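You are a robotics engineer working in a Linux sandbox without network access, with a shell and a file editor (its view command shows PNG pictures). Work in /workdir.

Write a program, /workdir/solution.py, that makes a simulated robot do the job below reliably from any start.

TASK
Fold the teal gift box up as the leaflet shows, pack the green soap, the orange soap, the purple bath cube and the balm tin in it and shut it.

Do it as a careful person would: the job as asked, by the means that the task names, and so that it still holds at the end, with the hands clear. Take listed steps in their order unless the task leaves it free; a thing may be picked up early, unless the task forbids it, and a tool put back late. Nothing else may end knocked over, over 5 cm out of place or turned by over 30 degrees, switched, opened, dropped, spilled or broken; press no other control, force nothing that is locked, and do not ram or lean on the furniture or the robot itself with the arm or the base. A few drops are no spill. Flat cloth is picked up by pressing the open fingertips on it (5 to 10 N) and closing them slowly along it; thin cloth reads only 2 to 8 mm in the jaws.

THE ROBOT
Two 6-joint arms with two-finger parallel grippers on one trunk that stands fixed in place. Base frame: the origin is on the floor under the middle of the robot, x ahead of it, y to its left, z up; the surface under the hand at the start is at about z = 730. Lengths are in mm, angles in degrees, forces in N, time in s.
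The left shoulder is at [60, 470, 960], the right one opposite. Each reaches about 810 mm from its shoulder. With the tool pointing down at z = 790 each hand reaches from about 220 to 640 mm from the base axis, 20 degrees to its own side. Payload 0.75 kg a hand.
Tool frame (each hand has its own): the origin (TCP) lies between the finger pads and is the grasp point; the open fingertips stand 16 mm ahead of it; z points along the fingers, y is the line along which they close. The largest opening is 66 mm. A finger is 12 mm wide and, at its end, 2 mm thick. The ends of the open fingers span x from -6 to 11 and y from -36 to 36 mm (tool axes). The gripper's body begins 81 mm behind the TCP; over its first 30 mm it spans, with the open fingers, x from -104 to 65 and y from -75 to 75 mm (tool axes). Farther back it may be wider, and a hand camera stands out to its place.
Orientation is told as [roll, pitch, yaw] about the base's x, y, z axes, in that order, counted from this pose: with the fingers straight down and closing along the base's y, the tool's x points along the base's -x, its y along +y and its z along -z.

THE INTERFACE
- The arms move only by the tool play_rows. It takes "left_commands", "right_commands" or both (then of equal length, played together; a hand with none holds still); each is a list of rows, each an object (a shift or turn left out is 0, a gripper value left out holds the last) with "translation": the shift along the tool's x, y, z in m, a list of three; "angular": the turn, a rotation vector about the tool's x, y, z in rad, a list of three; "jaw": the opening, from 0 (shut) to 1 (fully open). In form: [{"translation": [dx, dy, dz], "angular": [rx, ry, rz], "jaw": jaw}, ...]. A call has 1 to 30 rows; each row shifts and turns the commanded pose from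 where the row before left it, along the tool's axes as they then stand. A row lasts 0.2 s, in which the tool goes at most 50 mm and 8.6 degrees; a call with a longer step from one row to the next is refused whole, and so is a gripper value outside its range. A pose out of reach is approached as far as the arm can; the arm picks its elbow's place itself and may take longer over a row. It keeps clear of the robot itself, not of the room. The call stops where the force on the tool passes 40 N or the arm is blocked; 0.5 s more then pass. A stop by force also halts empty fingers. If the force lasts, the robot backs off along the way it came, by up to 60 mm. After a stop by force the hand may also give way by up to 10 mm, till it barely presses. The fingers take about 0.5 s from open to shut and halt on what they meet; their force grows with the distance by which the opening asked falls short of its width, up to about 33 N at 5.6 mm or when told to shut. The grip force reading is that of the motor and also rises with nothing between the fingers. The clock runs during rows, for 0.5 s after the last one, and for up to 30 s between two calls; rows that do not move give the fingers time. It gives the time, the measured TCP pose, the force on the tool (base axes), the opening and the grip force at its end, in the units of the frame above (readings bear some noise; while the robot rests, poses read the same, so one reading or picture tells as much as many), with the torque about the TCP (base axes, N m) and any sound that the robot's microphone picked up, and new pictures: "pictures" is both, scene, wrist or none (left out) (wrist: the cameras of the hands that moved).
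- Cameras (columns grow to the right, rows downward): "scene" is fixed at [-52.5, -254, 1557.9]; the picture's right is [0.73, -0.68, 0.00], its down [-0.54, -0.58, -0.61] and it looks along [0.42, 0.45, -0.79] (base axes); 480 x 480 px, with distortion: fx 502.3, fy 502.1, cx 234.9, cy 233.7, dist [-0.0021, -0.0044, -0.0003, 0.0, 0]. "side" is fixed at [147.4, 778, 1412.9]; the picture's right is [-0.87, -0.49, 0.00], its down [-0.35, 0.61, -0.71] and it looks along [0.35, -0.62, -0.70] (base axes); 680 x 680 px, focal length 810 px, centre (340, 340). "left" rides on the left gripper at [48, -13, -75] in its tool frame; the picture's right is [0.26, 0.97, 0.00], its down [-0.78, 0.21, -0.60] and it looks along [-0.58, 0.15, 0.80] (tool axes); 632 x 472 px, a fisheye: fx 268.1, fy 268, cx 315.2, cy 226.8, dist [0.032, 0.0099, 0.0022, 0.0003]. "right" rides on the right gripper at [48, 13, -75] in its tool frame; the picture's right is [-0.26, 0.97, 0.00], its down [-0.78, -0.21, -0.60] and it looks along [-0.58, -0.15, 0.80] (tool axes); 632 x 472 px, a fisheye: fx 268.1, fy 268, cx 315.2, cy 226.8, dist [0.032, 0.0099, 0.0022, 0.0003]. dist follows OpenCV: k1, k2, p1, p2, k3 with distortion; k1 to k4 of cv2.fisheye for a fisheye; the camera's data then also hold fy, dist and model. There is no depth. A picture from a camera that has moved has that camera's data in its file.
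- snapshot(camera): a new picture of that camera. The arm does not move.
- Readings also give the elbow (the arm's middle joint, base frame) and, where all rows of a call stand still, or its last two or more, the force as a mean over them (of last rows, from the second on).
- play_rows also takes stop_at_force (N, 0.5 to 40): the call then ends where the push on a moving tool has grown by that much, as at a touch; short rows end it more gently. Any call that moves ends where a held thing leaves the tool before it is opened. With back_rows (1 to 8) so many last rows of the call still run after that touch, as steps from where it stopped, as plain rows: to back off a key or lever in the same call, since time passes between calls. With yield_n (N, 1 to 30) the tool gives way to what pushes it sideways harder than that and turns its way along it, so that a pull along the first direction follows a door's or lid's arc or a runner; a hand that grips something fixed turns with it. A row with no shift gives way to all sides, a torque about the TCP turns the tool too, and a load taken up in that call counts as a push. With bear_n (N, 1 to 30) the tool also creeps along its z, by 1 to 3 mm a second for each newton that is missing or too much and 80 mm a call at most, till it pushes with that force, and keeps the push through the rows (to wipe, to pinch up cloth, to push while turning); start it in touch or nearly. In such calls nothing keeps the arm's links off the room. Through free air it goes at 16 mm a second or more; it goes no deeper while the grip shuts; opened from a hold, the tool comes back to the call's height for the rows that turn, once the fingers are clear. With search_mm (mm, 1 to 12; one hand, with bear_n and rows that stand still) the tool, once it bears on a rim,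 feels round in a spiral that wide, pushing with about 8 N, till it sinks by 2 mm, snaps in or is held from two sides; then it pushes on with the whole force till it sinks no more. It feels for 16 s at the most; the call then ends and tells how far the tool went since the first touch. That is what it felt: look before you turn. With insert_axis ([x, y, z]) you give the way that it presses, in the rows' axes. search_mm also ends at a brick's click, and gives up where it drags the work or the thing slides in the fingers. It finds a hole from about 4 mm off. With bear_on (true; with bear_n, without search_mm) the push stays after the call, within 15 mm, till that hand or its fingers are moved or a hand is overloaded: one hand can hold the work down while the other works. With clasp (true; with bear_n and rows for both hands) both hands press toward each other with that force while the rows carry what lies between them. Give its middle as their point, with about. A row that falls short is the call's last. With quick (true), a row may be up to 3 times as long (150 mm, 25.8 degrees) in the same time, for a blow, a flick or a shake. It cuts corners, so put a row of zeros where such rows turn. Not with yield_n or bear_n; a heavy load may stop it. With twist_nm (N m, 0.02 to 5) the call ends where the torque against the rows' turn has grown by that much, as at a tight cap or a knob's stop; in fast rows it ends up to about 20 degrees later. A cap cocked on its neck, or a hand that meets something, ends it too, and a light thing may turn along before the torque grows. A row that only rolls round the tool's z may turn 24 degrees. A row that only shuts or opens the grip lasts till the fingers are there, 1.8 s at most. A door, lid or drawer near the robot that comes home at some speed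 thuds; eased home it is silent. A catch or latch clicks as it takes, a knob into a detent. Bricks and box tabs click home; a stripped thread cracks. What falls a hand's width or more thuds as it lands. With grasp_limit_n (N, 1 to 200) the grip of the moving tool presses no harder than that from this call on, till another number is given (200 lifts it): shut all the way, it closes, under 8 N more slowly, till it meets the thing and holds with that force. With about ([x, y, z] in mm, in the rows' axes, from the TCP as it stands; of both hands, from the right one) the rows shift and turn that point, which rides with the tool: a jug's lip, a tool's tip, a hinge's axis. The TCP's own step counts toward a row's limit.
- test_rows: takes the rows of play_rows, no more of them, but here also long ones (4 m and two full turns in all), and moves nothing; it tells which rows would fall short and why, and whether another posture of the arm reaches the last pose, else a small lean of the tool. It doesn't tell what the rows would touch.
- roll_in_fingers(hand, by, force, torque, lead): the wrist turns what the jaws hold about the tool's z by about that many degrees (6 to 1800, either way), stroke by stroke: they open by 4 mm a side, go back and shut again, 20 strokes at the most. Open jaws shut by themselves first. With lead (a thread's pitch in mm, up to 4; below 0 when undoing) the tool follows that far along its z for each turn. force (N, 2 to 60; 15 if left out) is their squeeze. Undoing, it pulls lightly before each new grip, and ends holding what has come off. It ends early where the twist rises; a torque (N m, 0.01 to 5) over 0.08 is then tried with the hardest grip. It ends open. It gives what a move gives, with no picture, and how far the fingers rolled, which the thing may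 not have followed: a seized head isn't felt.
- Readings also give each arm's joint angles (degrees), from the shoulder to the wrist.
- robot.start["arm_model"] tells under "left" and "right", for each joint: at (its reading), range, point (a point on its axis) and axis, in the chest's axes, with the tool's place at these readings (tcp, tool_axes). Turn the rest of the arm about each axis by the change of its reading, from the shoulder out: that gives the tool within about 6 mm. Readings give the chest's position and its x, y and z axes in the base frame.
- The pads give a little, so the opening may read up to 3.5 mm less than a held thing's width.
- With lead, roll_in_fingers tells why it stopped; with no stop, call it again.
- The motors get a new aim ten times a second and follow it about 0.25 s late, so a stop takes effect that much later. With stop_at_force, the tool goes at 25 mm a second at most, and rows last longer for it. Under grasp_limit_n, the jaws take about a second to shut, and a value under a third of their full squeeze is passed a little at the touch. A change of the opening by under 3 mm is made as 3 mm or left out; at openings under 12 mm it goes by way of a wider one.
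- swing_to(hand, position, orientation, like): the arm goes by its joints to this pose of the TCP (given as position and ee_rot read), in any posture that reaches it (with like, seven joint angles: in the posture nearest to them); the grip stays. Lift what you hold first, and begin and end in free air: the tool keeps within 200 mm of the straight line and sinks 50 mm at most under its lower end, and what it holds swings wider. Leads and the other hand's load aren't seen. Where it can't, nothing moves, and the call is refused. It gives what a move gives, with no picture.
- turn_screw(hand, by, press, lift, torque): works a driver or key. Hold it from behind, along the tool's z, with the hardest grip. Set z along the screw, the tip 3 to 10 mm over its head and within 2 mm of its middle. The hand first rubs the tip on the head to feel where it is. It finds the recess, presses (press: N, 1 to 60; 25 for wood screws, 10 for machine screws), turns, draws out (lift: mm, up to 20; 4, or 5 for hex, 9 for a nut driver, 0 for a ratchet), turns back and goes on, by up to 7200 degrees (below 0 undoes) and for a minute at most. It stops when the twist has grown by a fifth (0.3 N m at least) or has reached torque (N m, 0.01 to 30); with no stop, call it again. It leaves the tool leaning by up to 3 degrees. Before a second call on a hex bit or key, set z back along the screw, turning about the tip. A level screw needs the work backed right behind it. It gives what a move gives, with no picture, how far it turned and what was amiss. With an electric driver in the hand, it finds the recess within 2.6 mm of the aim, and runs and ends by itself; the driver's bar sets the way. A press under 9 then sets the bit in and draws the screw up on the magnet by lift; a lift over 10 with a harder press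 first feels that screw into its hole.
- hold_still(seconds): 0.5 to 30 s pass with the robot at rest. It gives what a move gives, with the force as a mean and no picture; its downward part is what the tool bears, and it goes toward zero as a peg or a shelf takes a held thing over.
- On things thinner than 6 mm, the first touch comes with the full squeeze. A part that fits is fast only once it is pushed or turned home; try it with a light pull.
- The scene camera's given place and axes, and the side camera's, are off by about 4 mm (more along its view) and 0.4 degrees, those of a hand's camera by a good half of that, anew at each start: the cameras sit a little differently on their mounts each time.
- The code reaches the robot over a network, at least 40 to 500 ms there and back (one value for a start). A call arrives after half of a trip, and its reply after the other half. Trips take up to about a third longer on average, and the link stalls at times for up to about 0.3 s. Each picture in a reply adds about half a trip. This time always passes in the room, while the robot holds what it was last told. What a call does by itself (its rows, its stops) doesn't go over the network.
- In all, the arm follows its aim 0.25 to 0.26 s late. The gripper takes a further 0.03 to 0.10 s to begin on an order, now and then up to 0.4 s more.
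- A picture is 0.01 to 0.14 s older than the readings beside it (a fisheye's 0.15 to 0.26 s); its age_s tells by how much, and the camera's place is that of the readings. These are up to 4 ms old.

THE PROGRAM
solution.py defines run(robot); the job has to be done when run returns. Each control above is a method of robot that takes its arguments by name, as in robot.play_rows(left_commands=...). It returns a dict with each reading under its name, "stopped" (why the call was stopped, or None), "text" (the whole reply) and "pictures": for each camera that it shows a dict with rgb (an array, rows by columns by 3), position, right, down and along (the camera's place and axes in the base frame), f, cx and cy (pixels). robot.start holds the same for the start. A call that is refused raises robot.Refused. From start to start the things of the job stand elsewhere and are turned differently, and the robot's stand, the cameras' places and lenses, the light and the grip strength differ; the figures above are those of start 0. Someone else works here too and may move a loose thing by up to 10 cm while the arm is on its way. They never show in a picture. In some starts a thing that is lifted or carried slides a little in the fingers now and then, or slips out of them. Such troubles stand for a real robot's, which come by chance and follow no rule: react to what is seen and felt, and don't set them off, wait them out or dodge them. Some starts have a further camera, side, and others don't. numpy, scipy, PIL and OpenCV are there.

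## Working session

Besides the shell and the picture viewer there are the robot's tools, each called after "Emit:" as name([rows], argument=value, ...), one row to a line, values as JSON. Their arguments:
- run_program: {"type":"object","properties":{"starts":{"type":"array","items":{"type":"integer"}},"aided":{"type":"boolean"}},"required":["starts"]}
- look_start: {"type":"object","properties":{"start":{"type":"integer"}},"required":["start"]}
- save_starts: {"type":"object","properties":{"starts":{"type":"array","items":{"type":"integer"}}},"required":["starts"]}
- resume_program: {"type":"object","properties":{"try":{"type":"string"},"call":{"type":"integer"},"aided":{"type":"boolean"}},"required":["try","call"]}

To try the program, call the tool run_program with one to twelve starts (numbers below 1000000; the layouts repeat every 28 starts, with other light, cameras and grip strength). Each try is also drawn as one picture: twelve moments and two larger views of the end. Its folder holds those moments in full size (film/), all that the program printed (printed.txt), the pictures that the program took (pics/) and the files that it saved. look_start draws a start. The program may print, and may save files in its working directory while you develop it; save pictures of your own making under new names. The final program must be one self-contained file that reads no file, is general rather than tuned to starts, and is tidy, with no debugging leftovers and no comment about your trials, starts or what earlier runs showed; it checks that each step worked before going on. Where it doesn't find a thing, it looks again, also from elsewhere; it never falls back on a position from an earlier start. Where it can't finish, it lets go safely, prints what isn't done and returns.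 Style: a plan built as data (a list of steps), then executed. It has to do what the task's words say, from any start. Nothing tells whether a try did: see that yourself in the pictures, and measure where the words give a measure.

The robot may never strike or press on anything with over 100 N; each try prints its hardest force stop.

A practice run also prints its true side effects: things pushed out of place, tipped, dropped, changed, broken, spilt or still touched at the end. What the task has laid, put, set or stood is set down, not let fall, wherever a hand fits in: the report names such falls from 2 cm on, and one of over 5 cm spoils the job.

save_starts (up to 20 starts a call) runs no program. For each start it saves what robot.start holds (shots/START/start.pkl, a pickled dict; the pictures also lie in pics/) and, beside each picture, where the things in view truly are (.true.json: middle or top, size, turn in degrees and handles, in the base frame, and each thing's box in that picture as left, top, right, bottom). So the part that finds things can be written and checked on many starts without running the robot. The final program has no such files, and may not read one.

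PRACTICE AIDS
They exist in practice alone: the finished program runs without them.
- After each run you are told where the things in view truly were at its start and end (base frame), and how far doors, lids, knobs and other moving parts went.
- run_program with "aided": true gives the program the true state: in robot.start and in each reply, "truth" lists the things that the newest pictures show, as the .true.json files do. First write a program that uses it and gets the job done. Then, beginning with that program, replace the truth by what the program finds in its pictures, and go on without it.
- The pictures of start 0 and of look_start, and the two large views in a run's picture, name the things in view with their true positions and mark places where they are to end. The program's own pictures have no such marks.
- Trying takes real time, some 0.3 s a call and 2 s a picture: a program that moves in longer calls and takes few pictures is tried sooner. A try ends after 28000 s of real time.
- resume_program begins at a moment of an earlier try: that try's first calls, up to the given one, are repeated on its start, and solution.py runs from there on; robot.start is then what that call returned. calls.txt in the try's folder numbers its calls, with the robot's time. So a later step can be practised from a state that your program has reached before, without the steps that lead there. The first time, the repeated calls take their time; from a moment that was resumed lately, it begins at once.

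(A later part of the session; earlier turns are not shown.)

```bash
cd /workdir; ls; wc -l src/*.py; cat src/h_folding.py
```

```text
__pycache__
dev
geo.py
pics
runs
shots
solution.py
src
start0
summ.py
  160 src/a_geometry.py
  100 src/b_blank.py
  105 src/c_picture.py
  263 src/d_world.py
  310 src/e_motion.py
   76 src/f_survey.py
  264 src/g_handling.py
  506 src/h_folding.py
  199 src/i_packing.py
   72 src/z_plan.py
 2055 total
LIFTED = 17.0  # From this angle on a finger gets behind a panel.
FRONT, LID = ("front wall", "wall top", "inner wall"), ("back wall", "lid", "lid flap")
LID_PLACE, LID_SPAN = 63.0, 36.0  # Where a finger guides the lid: from the lid's middle line and from its end.


def spring_back(angle):
    """Where a crease comes to rest after it has been held at an angle."""
    return 0.59 * angle - 2


def lever_stance(rig, panel):
    """How the jaws take a panel for levering: its crease, the free edge, the inner tip's distance, the opening and the tilt."""
    world = rig.world
    crease, angle = world.crease(panel), world.angle(panel)
    if panel == "inner wall":
        crease, angle = world.box() @ CREASE[INDEX[panel]], angle + 1.1 * world.angle("wall top")
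    _, out, top = polar(LENGTH[panel], max(angle, 0))
    play = 4.5 if top < 2 else 6.0
    back = min(OPEN - out - play, 10 if top < 2 else 30)
    return crease, top, back, back + out + play, np.clip(0.6 * top - 2.7, -1.5, 2.5)


def planted(crease, lean, back, width, roll, z=CARD / 2):
    """Jaws across a crease, rolled over their inner fingertip, which stands back from it on the card."""
    return crease @ over(-back, z + 2 * sin(max(roll, 0)), *lean, roll, width)


def lever(rig, panel):
    """Raises a low panel with one fingertip planted inside its crease and the other behind its free edge.

    The jaws roll over the planted tip.
    """
    world, length, roll = rig.world, LENGTH[panel], 46.0

    def rolling(lean):
        crease, _, back, opening, _ = lever_stance(rig, panel)
        return [planted(crease, lean, back, opening, r) for r in np.linspace(0, roll, 5)]

    def hovering(height=None):
        crease, top, back, opening, tilt = lever_stance(rig, panel)
        return planted(crease, lean, back, opening, tilt, 6 if height is None else top + height)

    lean = rig.easiest(LEFT, {lean: cost + 70 * rig.stances[panel, lean[0]] for lean, cost in LEANS.items()}, rolling)
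    approach(rig, LEFT, lambda: hovering(25), lever_stance(rig, panel)[3])
    rig.move(LEFT, hovering(25), jaw=lever_stance(rig, panel)[3], grasp_limit_n=200)
    rig.settle(LEFT, hovering, 2, look=True)
    crease, top, back, opening, tilt = lever_stance(rig, panel)
    flat, inner, at = top < 2, 1 if lean[0] else -1, partial(planted, crease, lean, back)
    if flat:
        tilt += (0, -1, 1)[rig.stances[panel, lean[0]] % 3]
        rig.stances[panel, lean[0]] += 1
    finger = 0 if flat else inner * opening / 2
    rig.move(LEFT, at(opening, tilt), step=2, jaw=opening, push=-2 * Z, finger=finger)
    rig.stay(LEFT, hold=1, push=-14 * Z, finger=finger)
    snug = np.sqrt(length ** 2 - top ** 2) + back - 4
    rig.stay(LEFT, jaw=snug, hold=0, grasp_limit_n=14 if flat else 7, push=-14 * Z, finger=finger)
    rolls, firm = np.r_[tilt, steps(tilt, 22, 1.8), steps(22, roll, 4)], 19 if top < 5 else 14
    presses = np.interp(rolls, (0, 8, 20, 34), (14, firm, firm, 11))
    contact = max(top - opening * sin(tilt), 1) + back * sin(rolls)
    gaps = np.maximum(np.sqrt((length ** 2 - contact ** 2).clip(0)) + back * cos(rolls), back / cos(roll) + 5)
    world.loosen(7, 2.5)
    world.expect(panel, max(world.angle(panel), 8) + 6, 14)
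    rig.follow(LEFT, list(map(at, gaps, rolls)), jaw=gaps - 12,
               push=-np.outer(presses, Z), finger=inner * gaps[-1] / 2, grasp_limit_n=8)
    widths = steps(gaps[-1], OPEN, 14)
    easing = [at(w, roll - 10 * (k + 1) / len(widths), 6) for k, w in enumerate(widths)]
    rig.follow(LEFT, [at(gaps[-1], roll, 2), at(gaps[-1], roll, 4)] + easing, jaw=[None, None, *widths], grasp_limit_n=200)
    rig.release(LEFT, OPEN)
    rig.move(LEFT, shift(*-5 * crease[:3, 1]) @ at(OPEN, roll / 2, length + 20))


def overbend(rig, panel, angle):
    """Presses a standing panel down toward its parent with one fingertip, while the other is planted on the parent."""
    world, length, before = rig.world, LENGTH[panel], rig.world.angle(panel)
    out = length * max(cos(before), 0) + 8
    back = min(OPEN - out, 50)

    def pressing(a):
        """The opening and the roll that put the outer fingertip on the panel at this angle."""
        _, y, z = back * Y + polar(0.59 * back, a) + polar(CARD / 2, a - 90)
        return np.hypot(y, z), np.degrees(np.arctan2(z, y))

    def standing(z):
        return planted(world.crease(panel), lean, back, back + out, 4, z)

    way = [*np.linspace((back + out, 4), pressing(100), 7), *map(pressing, steps(100, angle, 7))]
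    lean = rig.easiest(LEFT, LEANS, lambda lean: [planted(world.crease(panel), lean, back, *stage) for stage in way[::3] + way[-1:]])
    approach(rig, LEFT, lambda: standing(length + 20), back + out)
    rig.move(LEFT, standing(length + 20), jaw=back + out, grasp_limit_n=200)
    rig.settle(LEFT, lambda: standing(8))
    poses, widths = [planted(world.crease(panel), lean, back, *stage) for stage in way], [width for width, _ in way]
    inner = 1 if lean[0] else -1
    rig.move(LEFT, poses[0], step=2, push=-2 * Z, finger=inner * widths[0] / 2)
    world.loosen(6, 2.5)
    world.attempt(panel, max(before, spring_back(angle)), 7)
    rig.follow(LEFT, poses, jaw=widths, push=-12 * Z, finger=inner * widths[-1] / 2, grasp_limit_n=20, hold=2)
    rig.wait(5)
    rig.follow(LEFT, poses[-2:3:-1], jaw=widths[-2:3:-1], push=-4 * Z, finger=inner * widths[-1] / 2, grasp_limit_n=200)
    rig.follow(LEFT, [shift(z=z) @ poses[4] for z in (2, 4, 7)])
    rig.release(LEFT, widths[4])
    rig.move(LEFT, standing(length + 20))


def bend(rig, panel, angle):
    """Pinches a raised panel and holds it overbent for a while."""
    world = rig.world
    flip, pitch = rig.easiest(LEFT, LEANS, lambda lean: [
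        world.crease(panel) @ pose for pose in [over(30, 5, *lean)] +
        [turn(X, a) @ over(0, 32, *lean) for a in np.linspace(0, angle - 90, 6)]])
    before = world.angle(panel)
    grip, crease = pinch(rig, panel, flip, pitch), world.crease(panel)
    world.loosen(7, 2.5)
    world.attempt(panel, max(before, spring_back(angle)), 10)
    rig.follow(LEFT, [crease @ turn(X, a) @ grip for a in steps(0, angle - 90, 5)], push=-2 * Z, hold=1)
    rig.wait(5)
    rig.follow(LEFT, [crease @ turn(X, a) @ grip for a in steps(angle - 90, 2, 8)])
    rig.release(LEFT, 24 if angle > 130 else OPEN)
    rig.withdraw(LEFT)


def lift_a_side(rig):
    """Levers up a side, so that the blank can be taken by it; if none is well placed, slides the blank first."""
    now = rig.world.x[BOX]
    moves = vec(*product(range(-100, 101, 20), range(-100, 101, 20), [0]))
    bother = sum(crowding(rig, footprint(rig), now + share * moves) for share in (0.5, 1)) / 4
    costs = []
    for side in SIDES:
        points = apply(CREASE[INDEX[side]], [(0, LENGTH[side], 0), (0, -150, 0)])
        costs.append(strain(rig, on_table(points, now + moves)).max(1) + 0.5 * crowding(rig, points[:1], now + moves) + bother
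                     + 0.05 * norm(moves) + 6 * moves.any(1) - 0.3 * rig.world.angle(side))
    side, choice = np.unravel_index(np.argmin(costs), np.shape(costs))
    if moves[choice].any():
        slide(rig, moves[choice])
    else:
        lever(rig, SIDES[side])
    inspect(rig)


def stand_up(rig, panel, rest, station):
    """One stroke toward leaving a panel standing at about the angle rest."""
    make_room(rig, station)
    angle, needed = rig.world.angle(panel), (rest + 2) / 0.59
    if angle < LIFTED:
        lever(rig, panel)
    elif angle < 68:
        bend(rig, panel, min(needed, 147))
    else:
        overbend(rig, panel, needed + 2)
    inspect(rig)


def turn_ear(rig, ear):
    """Pinches an ear from above and swings it in, well past square."""
    world, side, hinge = rig.world, PANELS[ear][0], CREASE[INDEX[ear]]
    right, back = np.sign(hinge[:2, 3])

    def at(angle, depth=20.0, level=True):
        grip = frame([right * back * Y, -back * Z, -right * X], (right * (143.5 - depth), back * 90.2, 0))
        pose, foot = world.panels()[INDEX[side]] @ turn(hinge[:3, 0], angle, hinge[:3, 3]) @ grip, world.crease(side)
        tilted = turn(foot[:3, 0], 84 - world.angle(side), foot[:3, 3]) @ pose
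        return tilted if level else frame(tilted[:3, :3].T, pose[:3, 3])

    approach(rig, LEFT, lambda: at(world.angle(ear), -25, False), 26)
    start = world.angle(ear)
    rig.move(LEFT, at(start, -5, False))
    rig.settle(LEFT, lambda: at(start, level=False))
    grip_card(rig, LEFT)
    world.attempt(ear, 84, 12)
    world.doubt(3, side)
    world.loosen(2.5, 1.5)
    rig.follow(LEFT, [at(a) for a in steps(start, 152, 7)], hold=1)
    rig.wait(5)
    rig.follow(LEFT, [at(a) for a in steps(152, 88, 8)])
    rig.release(LEFT, 22)
    rig.move(LEFT, at(88, -30))


def turn_ears(rig, ears, x):
    """Swings ears in while the right hand holds the blank down by its inner wall, at x."""
    world = rig.world
    make_room(rig, "ears")
    if world.looks[RIGHT] < 3:
        acquaint_right(rig)
    places = {lean: tool(x, -161, CARD / 2, 0, -9 * (lean > 25), -lean) for lean in range(21, 52, 5)}
    lean = rig.easiest(RIGHT, {lean: 4 * abs(lean - 31) for lean in places},
                       lambda lean: [shift(z=z) @ world.box() @ places[lean] for z in (42, 0)])
    hold(rig, RIGHT, places[lean], 13, height=70)
    for ear in ears:
        if world.angle(ear) < 76:
            turn_ear(rig, ear)
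    rig.withdraw(RIGHT, height=70)
    inspect(rig)


def at_front(rig, u, z, roll, lean=4.0, opening=0.0):
    """The right hand at the front wall, rolled toward its shoulder; its outer fingertip is u inside the crease, z over it."""
    return rig.world.box() @ tool(-25, u - 59.6, z, 0, lean, -roll) @ shift(y=opening / 2)


def hold_base(rig):
    hold(rig, LEFT, tool(0, 25, CARD / 2, 90, 0, 26), 11, above=75, height=120)


def start_front(rig):
    """Lifts the front wall part way by the inner wall, while the left hand holds the base."""
    world = rig.world

    def at(angle, out=33.0):
        slope = 55 + 0.12 * angle
        _, y, z = polar(53.9, angle) + polar(4.9, angle + 3) + polar(out, slope)
        return at_front(rig, -y, z, 90 - slope, 2)

    hold_base(rig)
    start = world.angle("front wall")
    approach(rig, RIGHT, lambda: at(start, 90), 64)
    rig.move(RIGHT, at(start, 55))
    rig.settle(RIGHT, lambda: at(start))
    grip_card(rig, RIGHT)
    world.expect("front wall", 18, 9)
    world.expect("wall top", 3, 2)
    world.expect("inner wall", max(world.angle("inner wall"), 22), 9)
    world.loosen(4, 1.5)
    rig.follow(RIGHT, [at(a) for a in steps(start, 55, 7)], push=3 * Z, hold=1)
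    rig.wait(4)
    rig.follow(RIGHT, [at(a) for a in steps(55, 30, 8)])
    rig.release(RIGHT, 30)
    rig.move(RIGHT, at(30, 80), jaw=OPEN)
    rig.withdraw(LEFT, height=130)


def curl(rig):
    """Overbends the inner wall toward the base, so that it stays about square to the front wall."""
    world = rig.world

    def at(slope, flip, least, depth=22.0):
        wall = np.interp(slope, (105, 135), (world.angle("front wall"), 2))
        _, y, z = polar(53.9, wall) + polar(4.9, wall + 8) + polar(53 - depth, slope)
        return world.crease("front wall") @ over(y, z, flip, 0, max(slope, least) - 90)

    def slope():
        return sum(map(world.angle, FRONT))

    stance = rig.easiest(LEFT, {(flip, least): 12 * least for flip in (0, 180) for least in (70, 76, 82, 88)}, lambda stance: [
        at(slope(), *stance, -20), *(at(a, *stance) for a in np.linspace(slope(), 145, 5))])
    approach(rig, LEFT, lambda: at(slope(), *stance, -20), 48, 120)
    rig.settle(LEFT, lambda: at(slope(), *stance))
    grip_card(rig, LEFT)
    there, back = steps(slope(), 145, 5), steps(145, 110, 6)
    world.attempt("inner wall", 72, 12)
    world.doubt(6, "front wall")
    world.loosen(6, 2.5)
    rig.follow(LEFT, [at(a, *stance) for a in there], push=-Z, hold=1)
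    rig.wait(5)
    rig.follow(LEFT, [at(a, *stance) for a in back])
    rig.release(LEFT, 22)
    rig.follow(LEFT, line(rig.goal(LEFT), at(110, *stance, -25)))
    rig.withdraw(LEFT, height=140)


def roll_over(rig):
    """The right hand pushes the front wall up, reaches over it and draws the inner wall down against it."""
    world, inward, wide, upright = rig.world, rig.world.box()[:3, 1], 50.0, 77.0

    def upper(u, z, opening=0.0):
        roll = np.interp(z, (8, 24), (32, 44))
        return at_front(rig, u - opening * cos(roll), z - opening * sin(roll), roll, 4, opening)

    def ridge(angle):
        return -58 * cos(angle), 58 * sin(angle)

    def outside(z, angle):
        return -z * cos(angle) / sin(angle) - CARD / 2

    def drawing(slope):
        """The outer finger rests on the front wall and the upper one on the inner wall, which is at this slope."""
        angle, out = np.interp(slope, (-60, -10), (86, upright)), np.interp(slope, (-70, -30, 0, 30), (31, 32, 35, 42))
        roll, lean = np.interp(slope, (-70, -30, 0), (20, 34, 44)), np.interp(slope, (-70, 0), (-20, 4))
        u, z = ridge(angle) + (polar(out, slope) + polar(2, slope + 90))[1:]
        low = 25.0
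        for _ in range(4):
            opening = (u - outside(low, angle)) / cos(roll)
            low = z - opening * sin(roll)
        return at_front(rig, outside(low, angle), low, roll, lean, opening), opening

    hold_base(rig)
    approach(rig, RIGHT, lambda: upper(-110, 70), OPEN, 110)
    rig.stay(RIGHT, jaw=0, hold=0, grasp_limit_n=200)
    start = min(world.angle("front wall"), upright - 10)
    u, low = ridge(start)[0], max(ridge(start)[1] - 12, 8)
    rig.move(RIGHT, upper(u - 40, low + 20))
    rig.settle(RIGHT, lambda: upper(u - 22, low))
    for panel, angle, spread in zip(FRONT, (60, 15, 85), (25, 12, 20)):
        world.expect(panel, angle, spread)
    world.doubt(4, *SIDES)
    angles = steps(start, upright - 5, 4)
    widths = [np.clip(1.6 * (a - 38), 0, wide) * (a > 45.5) for a in angles]
    rig.move(RIGHT, upper(u - 4, low), step=6)
    rig.follow(RIGHT, [upper(ridge(a)[0] - 1, max(low, ridge(a)[1] - 10), w) for a, w in zip(angles, widths)],
               jaw=widths, push=inward)
    crossing = vec((-19, 52, 58), (-19, 60, 64), (-17, 65, 66), (-11, 70, 66), (-2, 74, 66), (7, 77, 64), (13, 78, 60), (18, 79, 54))
    rig.follow(RIGHT, [upper(*point) for point in crossing], jaw=crossing[:, 2], hold=1)
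    for slopes in np.array_split(steps(35, -68, 5), 4):
        poses, widths = zip(*map(drawing, slopes))
        rig.follow(RIGHT, poses, jaw=widths, push=-2 * Z, hold=1)
        rig.check_place(RIGHT, 11)
    rig.stay(RIGHT, jaw=0, hold=2)
    rig.withdraw(LEFT)
    if not 3 < rig.arms[RIGHT].width < 10:
        raise Failed("the inner wall wasn't caught")
    pull = np.clip(world.x[1] - 150, 0, 70)
    while pull > 0 and crowding(rig, vec(*[(x, -60 - pull, 0) for x in range(-90, 91, 30)]), world.x[None, BOX])[0] > 8:
        pull -= 5
    rig.move(RIGHT, shift(*-pull * inward) @ rig.goal(RIGHT), step=8, push=-2 * Z, hold=1)
    world.put(shift(*-pull * inward) @ world.box(), 5, 2)
    rig.move(RIGHT, clamp(rig, -20), swing=3, push=-3 * Z, hold=2)


def clamp(rig, lean, z=24.0, opening=6.0):
    """The right hand astride the rolled wall, as upright as its reach allows."""
    def at(roll):
        return at_front(rig, 2.25 - opening / 2, z, roll, lean, opening)

    return at(rig.easiest(RIGHT, {roll: 12 * roll for roll in range(3, 25, 3)}, lambda roll: [at(roll)]))


def clamp_again(rig):
    """Takes the rolled wall between the right fingers from above."""
    approach(rig, RIGHT, lambda: shift(*10 * rig.world.box()[:3, 1]) @ clamp(rig, -20, 85, 50), 50)
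    rig.settle(RIGHT, lambda: shift(*14 * rig.world.box()[:3, 1]) @ clamp(rig, -20, 24, 50))
    rig.move(RIGHT, clamp(rig, -20), step=5, jaw=0, hold=3)


def press_tabs(rig):
    """With the inner wall held in lightly, one left fingertip presses the wall's top until the tabs click home."""
    world = rig.world
    for panel, angle in zip(FRONT, (90, 55, 125)):
        world.expect(panel, angle, 2)
    for panel in NAMES[1:5]:
        world.expect(panel, 89, 1)
    rig.stay(RIGHT, jaw=12, hold=1)
    rig.move(RIGHT, turn(world.box()[:3, 1], -11, rig.goal(RIGHT)[:3, 3]) @ rig.goal(RIGHT), swing=3)
    rig.stay(RIGHT, jaw=0, hold=4, grasp_limit_n=5, push=-Z)
    place = tool(72, -56, 54, 90, 8, 18) @ shift(y=-34)
    world.loosen(4, 2)
    approach(rig, LEFT, lambda: world.box() @ shift(10, 30, 40) @ place, OPEN, 150)
    rig.settle(LEFT, lambda: world.box() @ shift(z=12) @ place, 2)
    for force in (8, 14, 20, 25, 28):
        rig.move(LEFT, world.box() @ place, push=-force * Z, finger=34, hold=4)
        if rig.clicks > 1:
            break
    rig.release(RIGHT, 24)
    rig.move(LEFT, shift(z=5) @ rig.tip(LEFT), step=3)
    rig.move(LEFT, shift(0, 40, 50) @ rig.goal(LEFT))
    rig.withdraw(RIGHT)
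    world.loosen(5, 2)
    if rig.clicks:
        world.lock(*NAMES[1:5], *FRONT)
    for panel, angle, spread in zip(FRONT, (75, 35, 100), (20, 12, 15)):
        world.expect(panel, angle, spread)


def fold_front(rig):
    """One stroke toward a front wall that is up, rolled over and locked."""
    wall, top, inner = map(rig.world.angle, FRONT)
    if wall + top + inner < LIFTED + 1:
        lever(rig, "inner wall")
    elif wall > 75:
        clamp_again(rig)
        press_tabs(rig)
    else:
        make_room(rig, "front")
        if wall < 13:
            start_front(rig)
        elif top + inner < 62:
            curl(rig)
        else:
            rig.clicks = 0
            roll_over(rig)
            press_tabs(rig)
    inspect(rig)


def hold_front(rig, x, yaws):
    """The right hand holds the box by its front wall, at x: one fingertip stands in front of it, the other finger rests on it."""
    def place(yaw, lean, back=0.0):
        return rig.world.box() @ shift(x, -55.2, 46) @ turn(X, 46) @ turn(Y, lean) @ turn(Z, yaw) @ DOWN @ shift(z=-back)

    stance = rig.easiest(RIGHT, {(yaw, lean): 10 * lean for yaw in yaws for lean in (0, 4, 8, 12, 16)},
                         lambda stance: [place(*stance, back) for back in (55, 0)])
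    approach(rig, RIGHT, lambda: place(*stance, 55), OPEN)
    rig.move(RIGHT, place(*stance, 30), jaw=32, grasp_limit_n=200)
    rig.settle(RIGHT, lambda: place(*stance, 14))
    rig.move(RIGHT, place(*stance), step=4, hold=1)
    rig.stay(RIGHT, jaw=13, grasp_limit_n=12, push=-2 * Z)
    rig.stay(RIGHT, push=-9 * Z)
    rig.check_place(RIGHT, 10)


def free_front(rig):
    rig.release(RIGHT, 24)
    rig.withdraw(RIGHT, 50)


def raise_back(rig):
    """Swings the back wall and the lid upright by a wing; they stay about half way up."""
    world = rig.world

    def at(angle, out=0.0):
        return world.box() @ turn(X, angle, 59.6 * Y) @ tool(87.3, 183, 30, 90, 0, 42 + angle / 9) @ shift(z=-out)

    make_room(rig, "packing")
    hold_front(rig, -55, (0,))
    start = world.angle("back wall")
    approach(rig, LEFT, lambda: at(start, 50), 40, 110 + 2 * start)
    rig.settle(LEFT, lambda: at(start, 22))
    rig.move(LEFT, at(start), step=8, hold=1)
    grip_card(rig, LEFT, 12)
    world.attempt("back wall", 36, 14)
    world.doubt(2, "lid", "right lid wing")
    world.loosen(4, 2)
    for angles in np.array_split(steps(start, 89, 5), 3):
        rig.follow(LEFT, [at(a) for a in angles], hold=1)
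    rig.wait(4)
    rig.follow(LEFT, [at(a) for a in steps(89, 48, 6)])
    rig.release(LEFT, 26)
    rig.move(LEFT, at(48, 55))
    free_front(rig)
    inspect(rig)


def astride(rig, lid, roll, opening):
    """The rear fingertip on the lid, LID_SPAN from its end; the jaws rolled forward from the lid's plane."""
    point = vec(LID_PLACE, 59.6, 53.9) + polar(LENGTH["lid"] - LID_SPAN, 90 + lid) + polar(CARD / 2, lid)
    return rig.world.box() @ shift(*point) @ turn(X, lid + roll - 90) @ shift(y=-opening / 2) @ DOWN


def tuck_flap(rig):
    """Pushes the lid over from behind, folds its flap under between the fingers and leads that in behind the front wall."""
    world = rig.world

    def behind(back, lid, off=0.0):
        """The shut tips on the lid's back."""
        slope = back + lid
        point = (vec(LID_PLACE, 59.6, 0) + polar(53.9, back) + polar(np.interp(slope, (50, 80, 140), (105, 90, 77)), slope)
                 + polar(np.interp(slope, (40, 90, 140), (14, 3, 1)) + off, slope - 90))
        return world.box() @ tool(*point, 0, 0, np.interp(slope, (90, 140), (50, 44)))

    def folding(flap):
        """Roll and opening that put the front fingertip on the flap at this angle."""
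        _, along, under = LID_SPAN * Y + CARD / 2 * Z + polar(27, flap) + polar(CARD / 2, flap - 90)
        return np.degrees(np.arctan2(under, along)), np.hypot(along, under)

    make_room(rig, "shutting")
    hold_front(rig, -76, (160, 167, 174))
    back, lid = min(world.angle("back wall"), 90), min(world.angle("lid"), 50)
    rig.travel(LEFT, shift(*35 * world.box()[:3, 1]) @ behind(back, lid, 14), world.height() + 60, jaw=0)
    rig.move(LEFT, behind(back, lid), step=10)
    for panel, angle, spread in zip(LID, (55, 45, 45), (15, 18, 15)):
        world.expect(panel, angle, spread)
    world.loosen(4, 2)
    for poses in np.array_split([behind(a, lid) for a in steps(back, 90, 5)] + [behind(90, a) for a in steps(lid, 50, 5)], 3):
        rig.follow(LEFT, poses, hold=1)
        rig.check_place(RIGHT, 12)
    widths = [14, 28, 42, 58]
    rig.follow(LEFT, [astride(rig, 50, -4, w) for w in widths], jaw=widths, hold=1)
    for stages in ([(2, 58), (8, 58), (14, 58), *map(folding, steps(37, 118, 7))], [folding(118), folding(129)]):
        (roll, width), widths = stages[-1], [w for _, w in stages]
        rig.follow(LEFT, [astride(rig, 50, *stage) for stage in stages], jaw=widths, hold=1)
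        rig.follow(LEFT, [astride(rig, a, roll, width) for a in steps(50, 63, 3)], hold=1)
        rig.follow(LEFT, [astride(rig, a, roll, width) for a in steps(63, 75, 3)], hold=1)
        if (rig.tip(LEFT) - rig.goal(LEFT))[2, 3] < 8:
            break
        rig.follow(LEFT, [astride(rig, a, roll, width) for a in steps(75, 50, 4)])
    else:
        raise Failed("the lid's flap doesn't go in")
    free_front(rig)
    rig.follow(LEFT, [astride(rig, 75, r, width + 12) for r in steps(roll, -4, 6)], jaw=width + 12, hold=1)
    rig.park(RIGHT)
    rig.follow(LEFT, [astride(rig, a, -4, width + 12) for a in steps(75, 90, 3)], push=-3 * Z, hold=2)


def press_lid(rig):
    """Presses home a lid whose flap is in."""
    start = rig.world.angle("lid")
    rig.travel(LEFT, astride(rig, start - 15, -4, 0), 130, jaw=0)
    rig.follow(LEFT, [astride(rig, a, -4, 0) for a in steps(start - 15, 90, 3)], push=-6 * Z, hold=3)


def shut_lid(rig):
    """One stroke toward a shut lid; whether the box's inside still shows tells where to look for the lid."""
    world = rig.world
    if world.angle("back wall") > 80 and world.angle("lid") > 72:
        press_lid(rig)
    else:
        tuck_flap(rig)
    rig.withdraw(LEFT, height=215)
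    rig.wait(4)
    hover(rig, LEFT, apply(world.box(), (0, -50, 0))[:2], 215)
    view = rig.view(LEFT)
    inside = apply(world.box(), np.stack(np.meshgrid(np.arange(-60, 61, 2), np.arange(-40, 41, 2), [0]), -1)[:, :, 0])
    bare = (from_above(view, view[0].card, TABLE + 40, inside[..., :2]) < 0).astype(np.uint8)
    covered = not cv2.erode(bare, np.ones((8, 8), np.uint8), borderValue=0).any()
    for panel, *guess in zip(LID, *((88, 85, 88), (2, 7, 3)) if covered else ((52, 48, 42), (10, 10, 12))):
        world.expect(panel, *guess)
    world.loosen(8, 3)
    inspect(rig)
```

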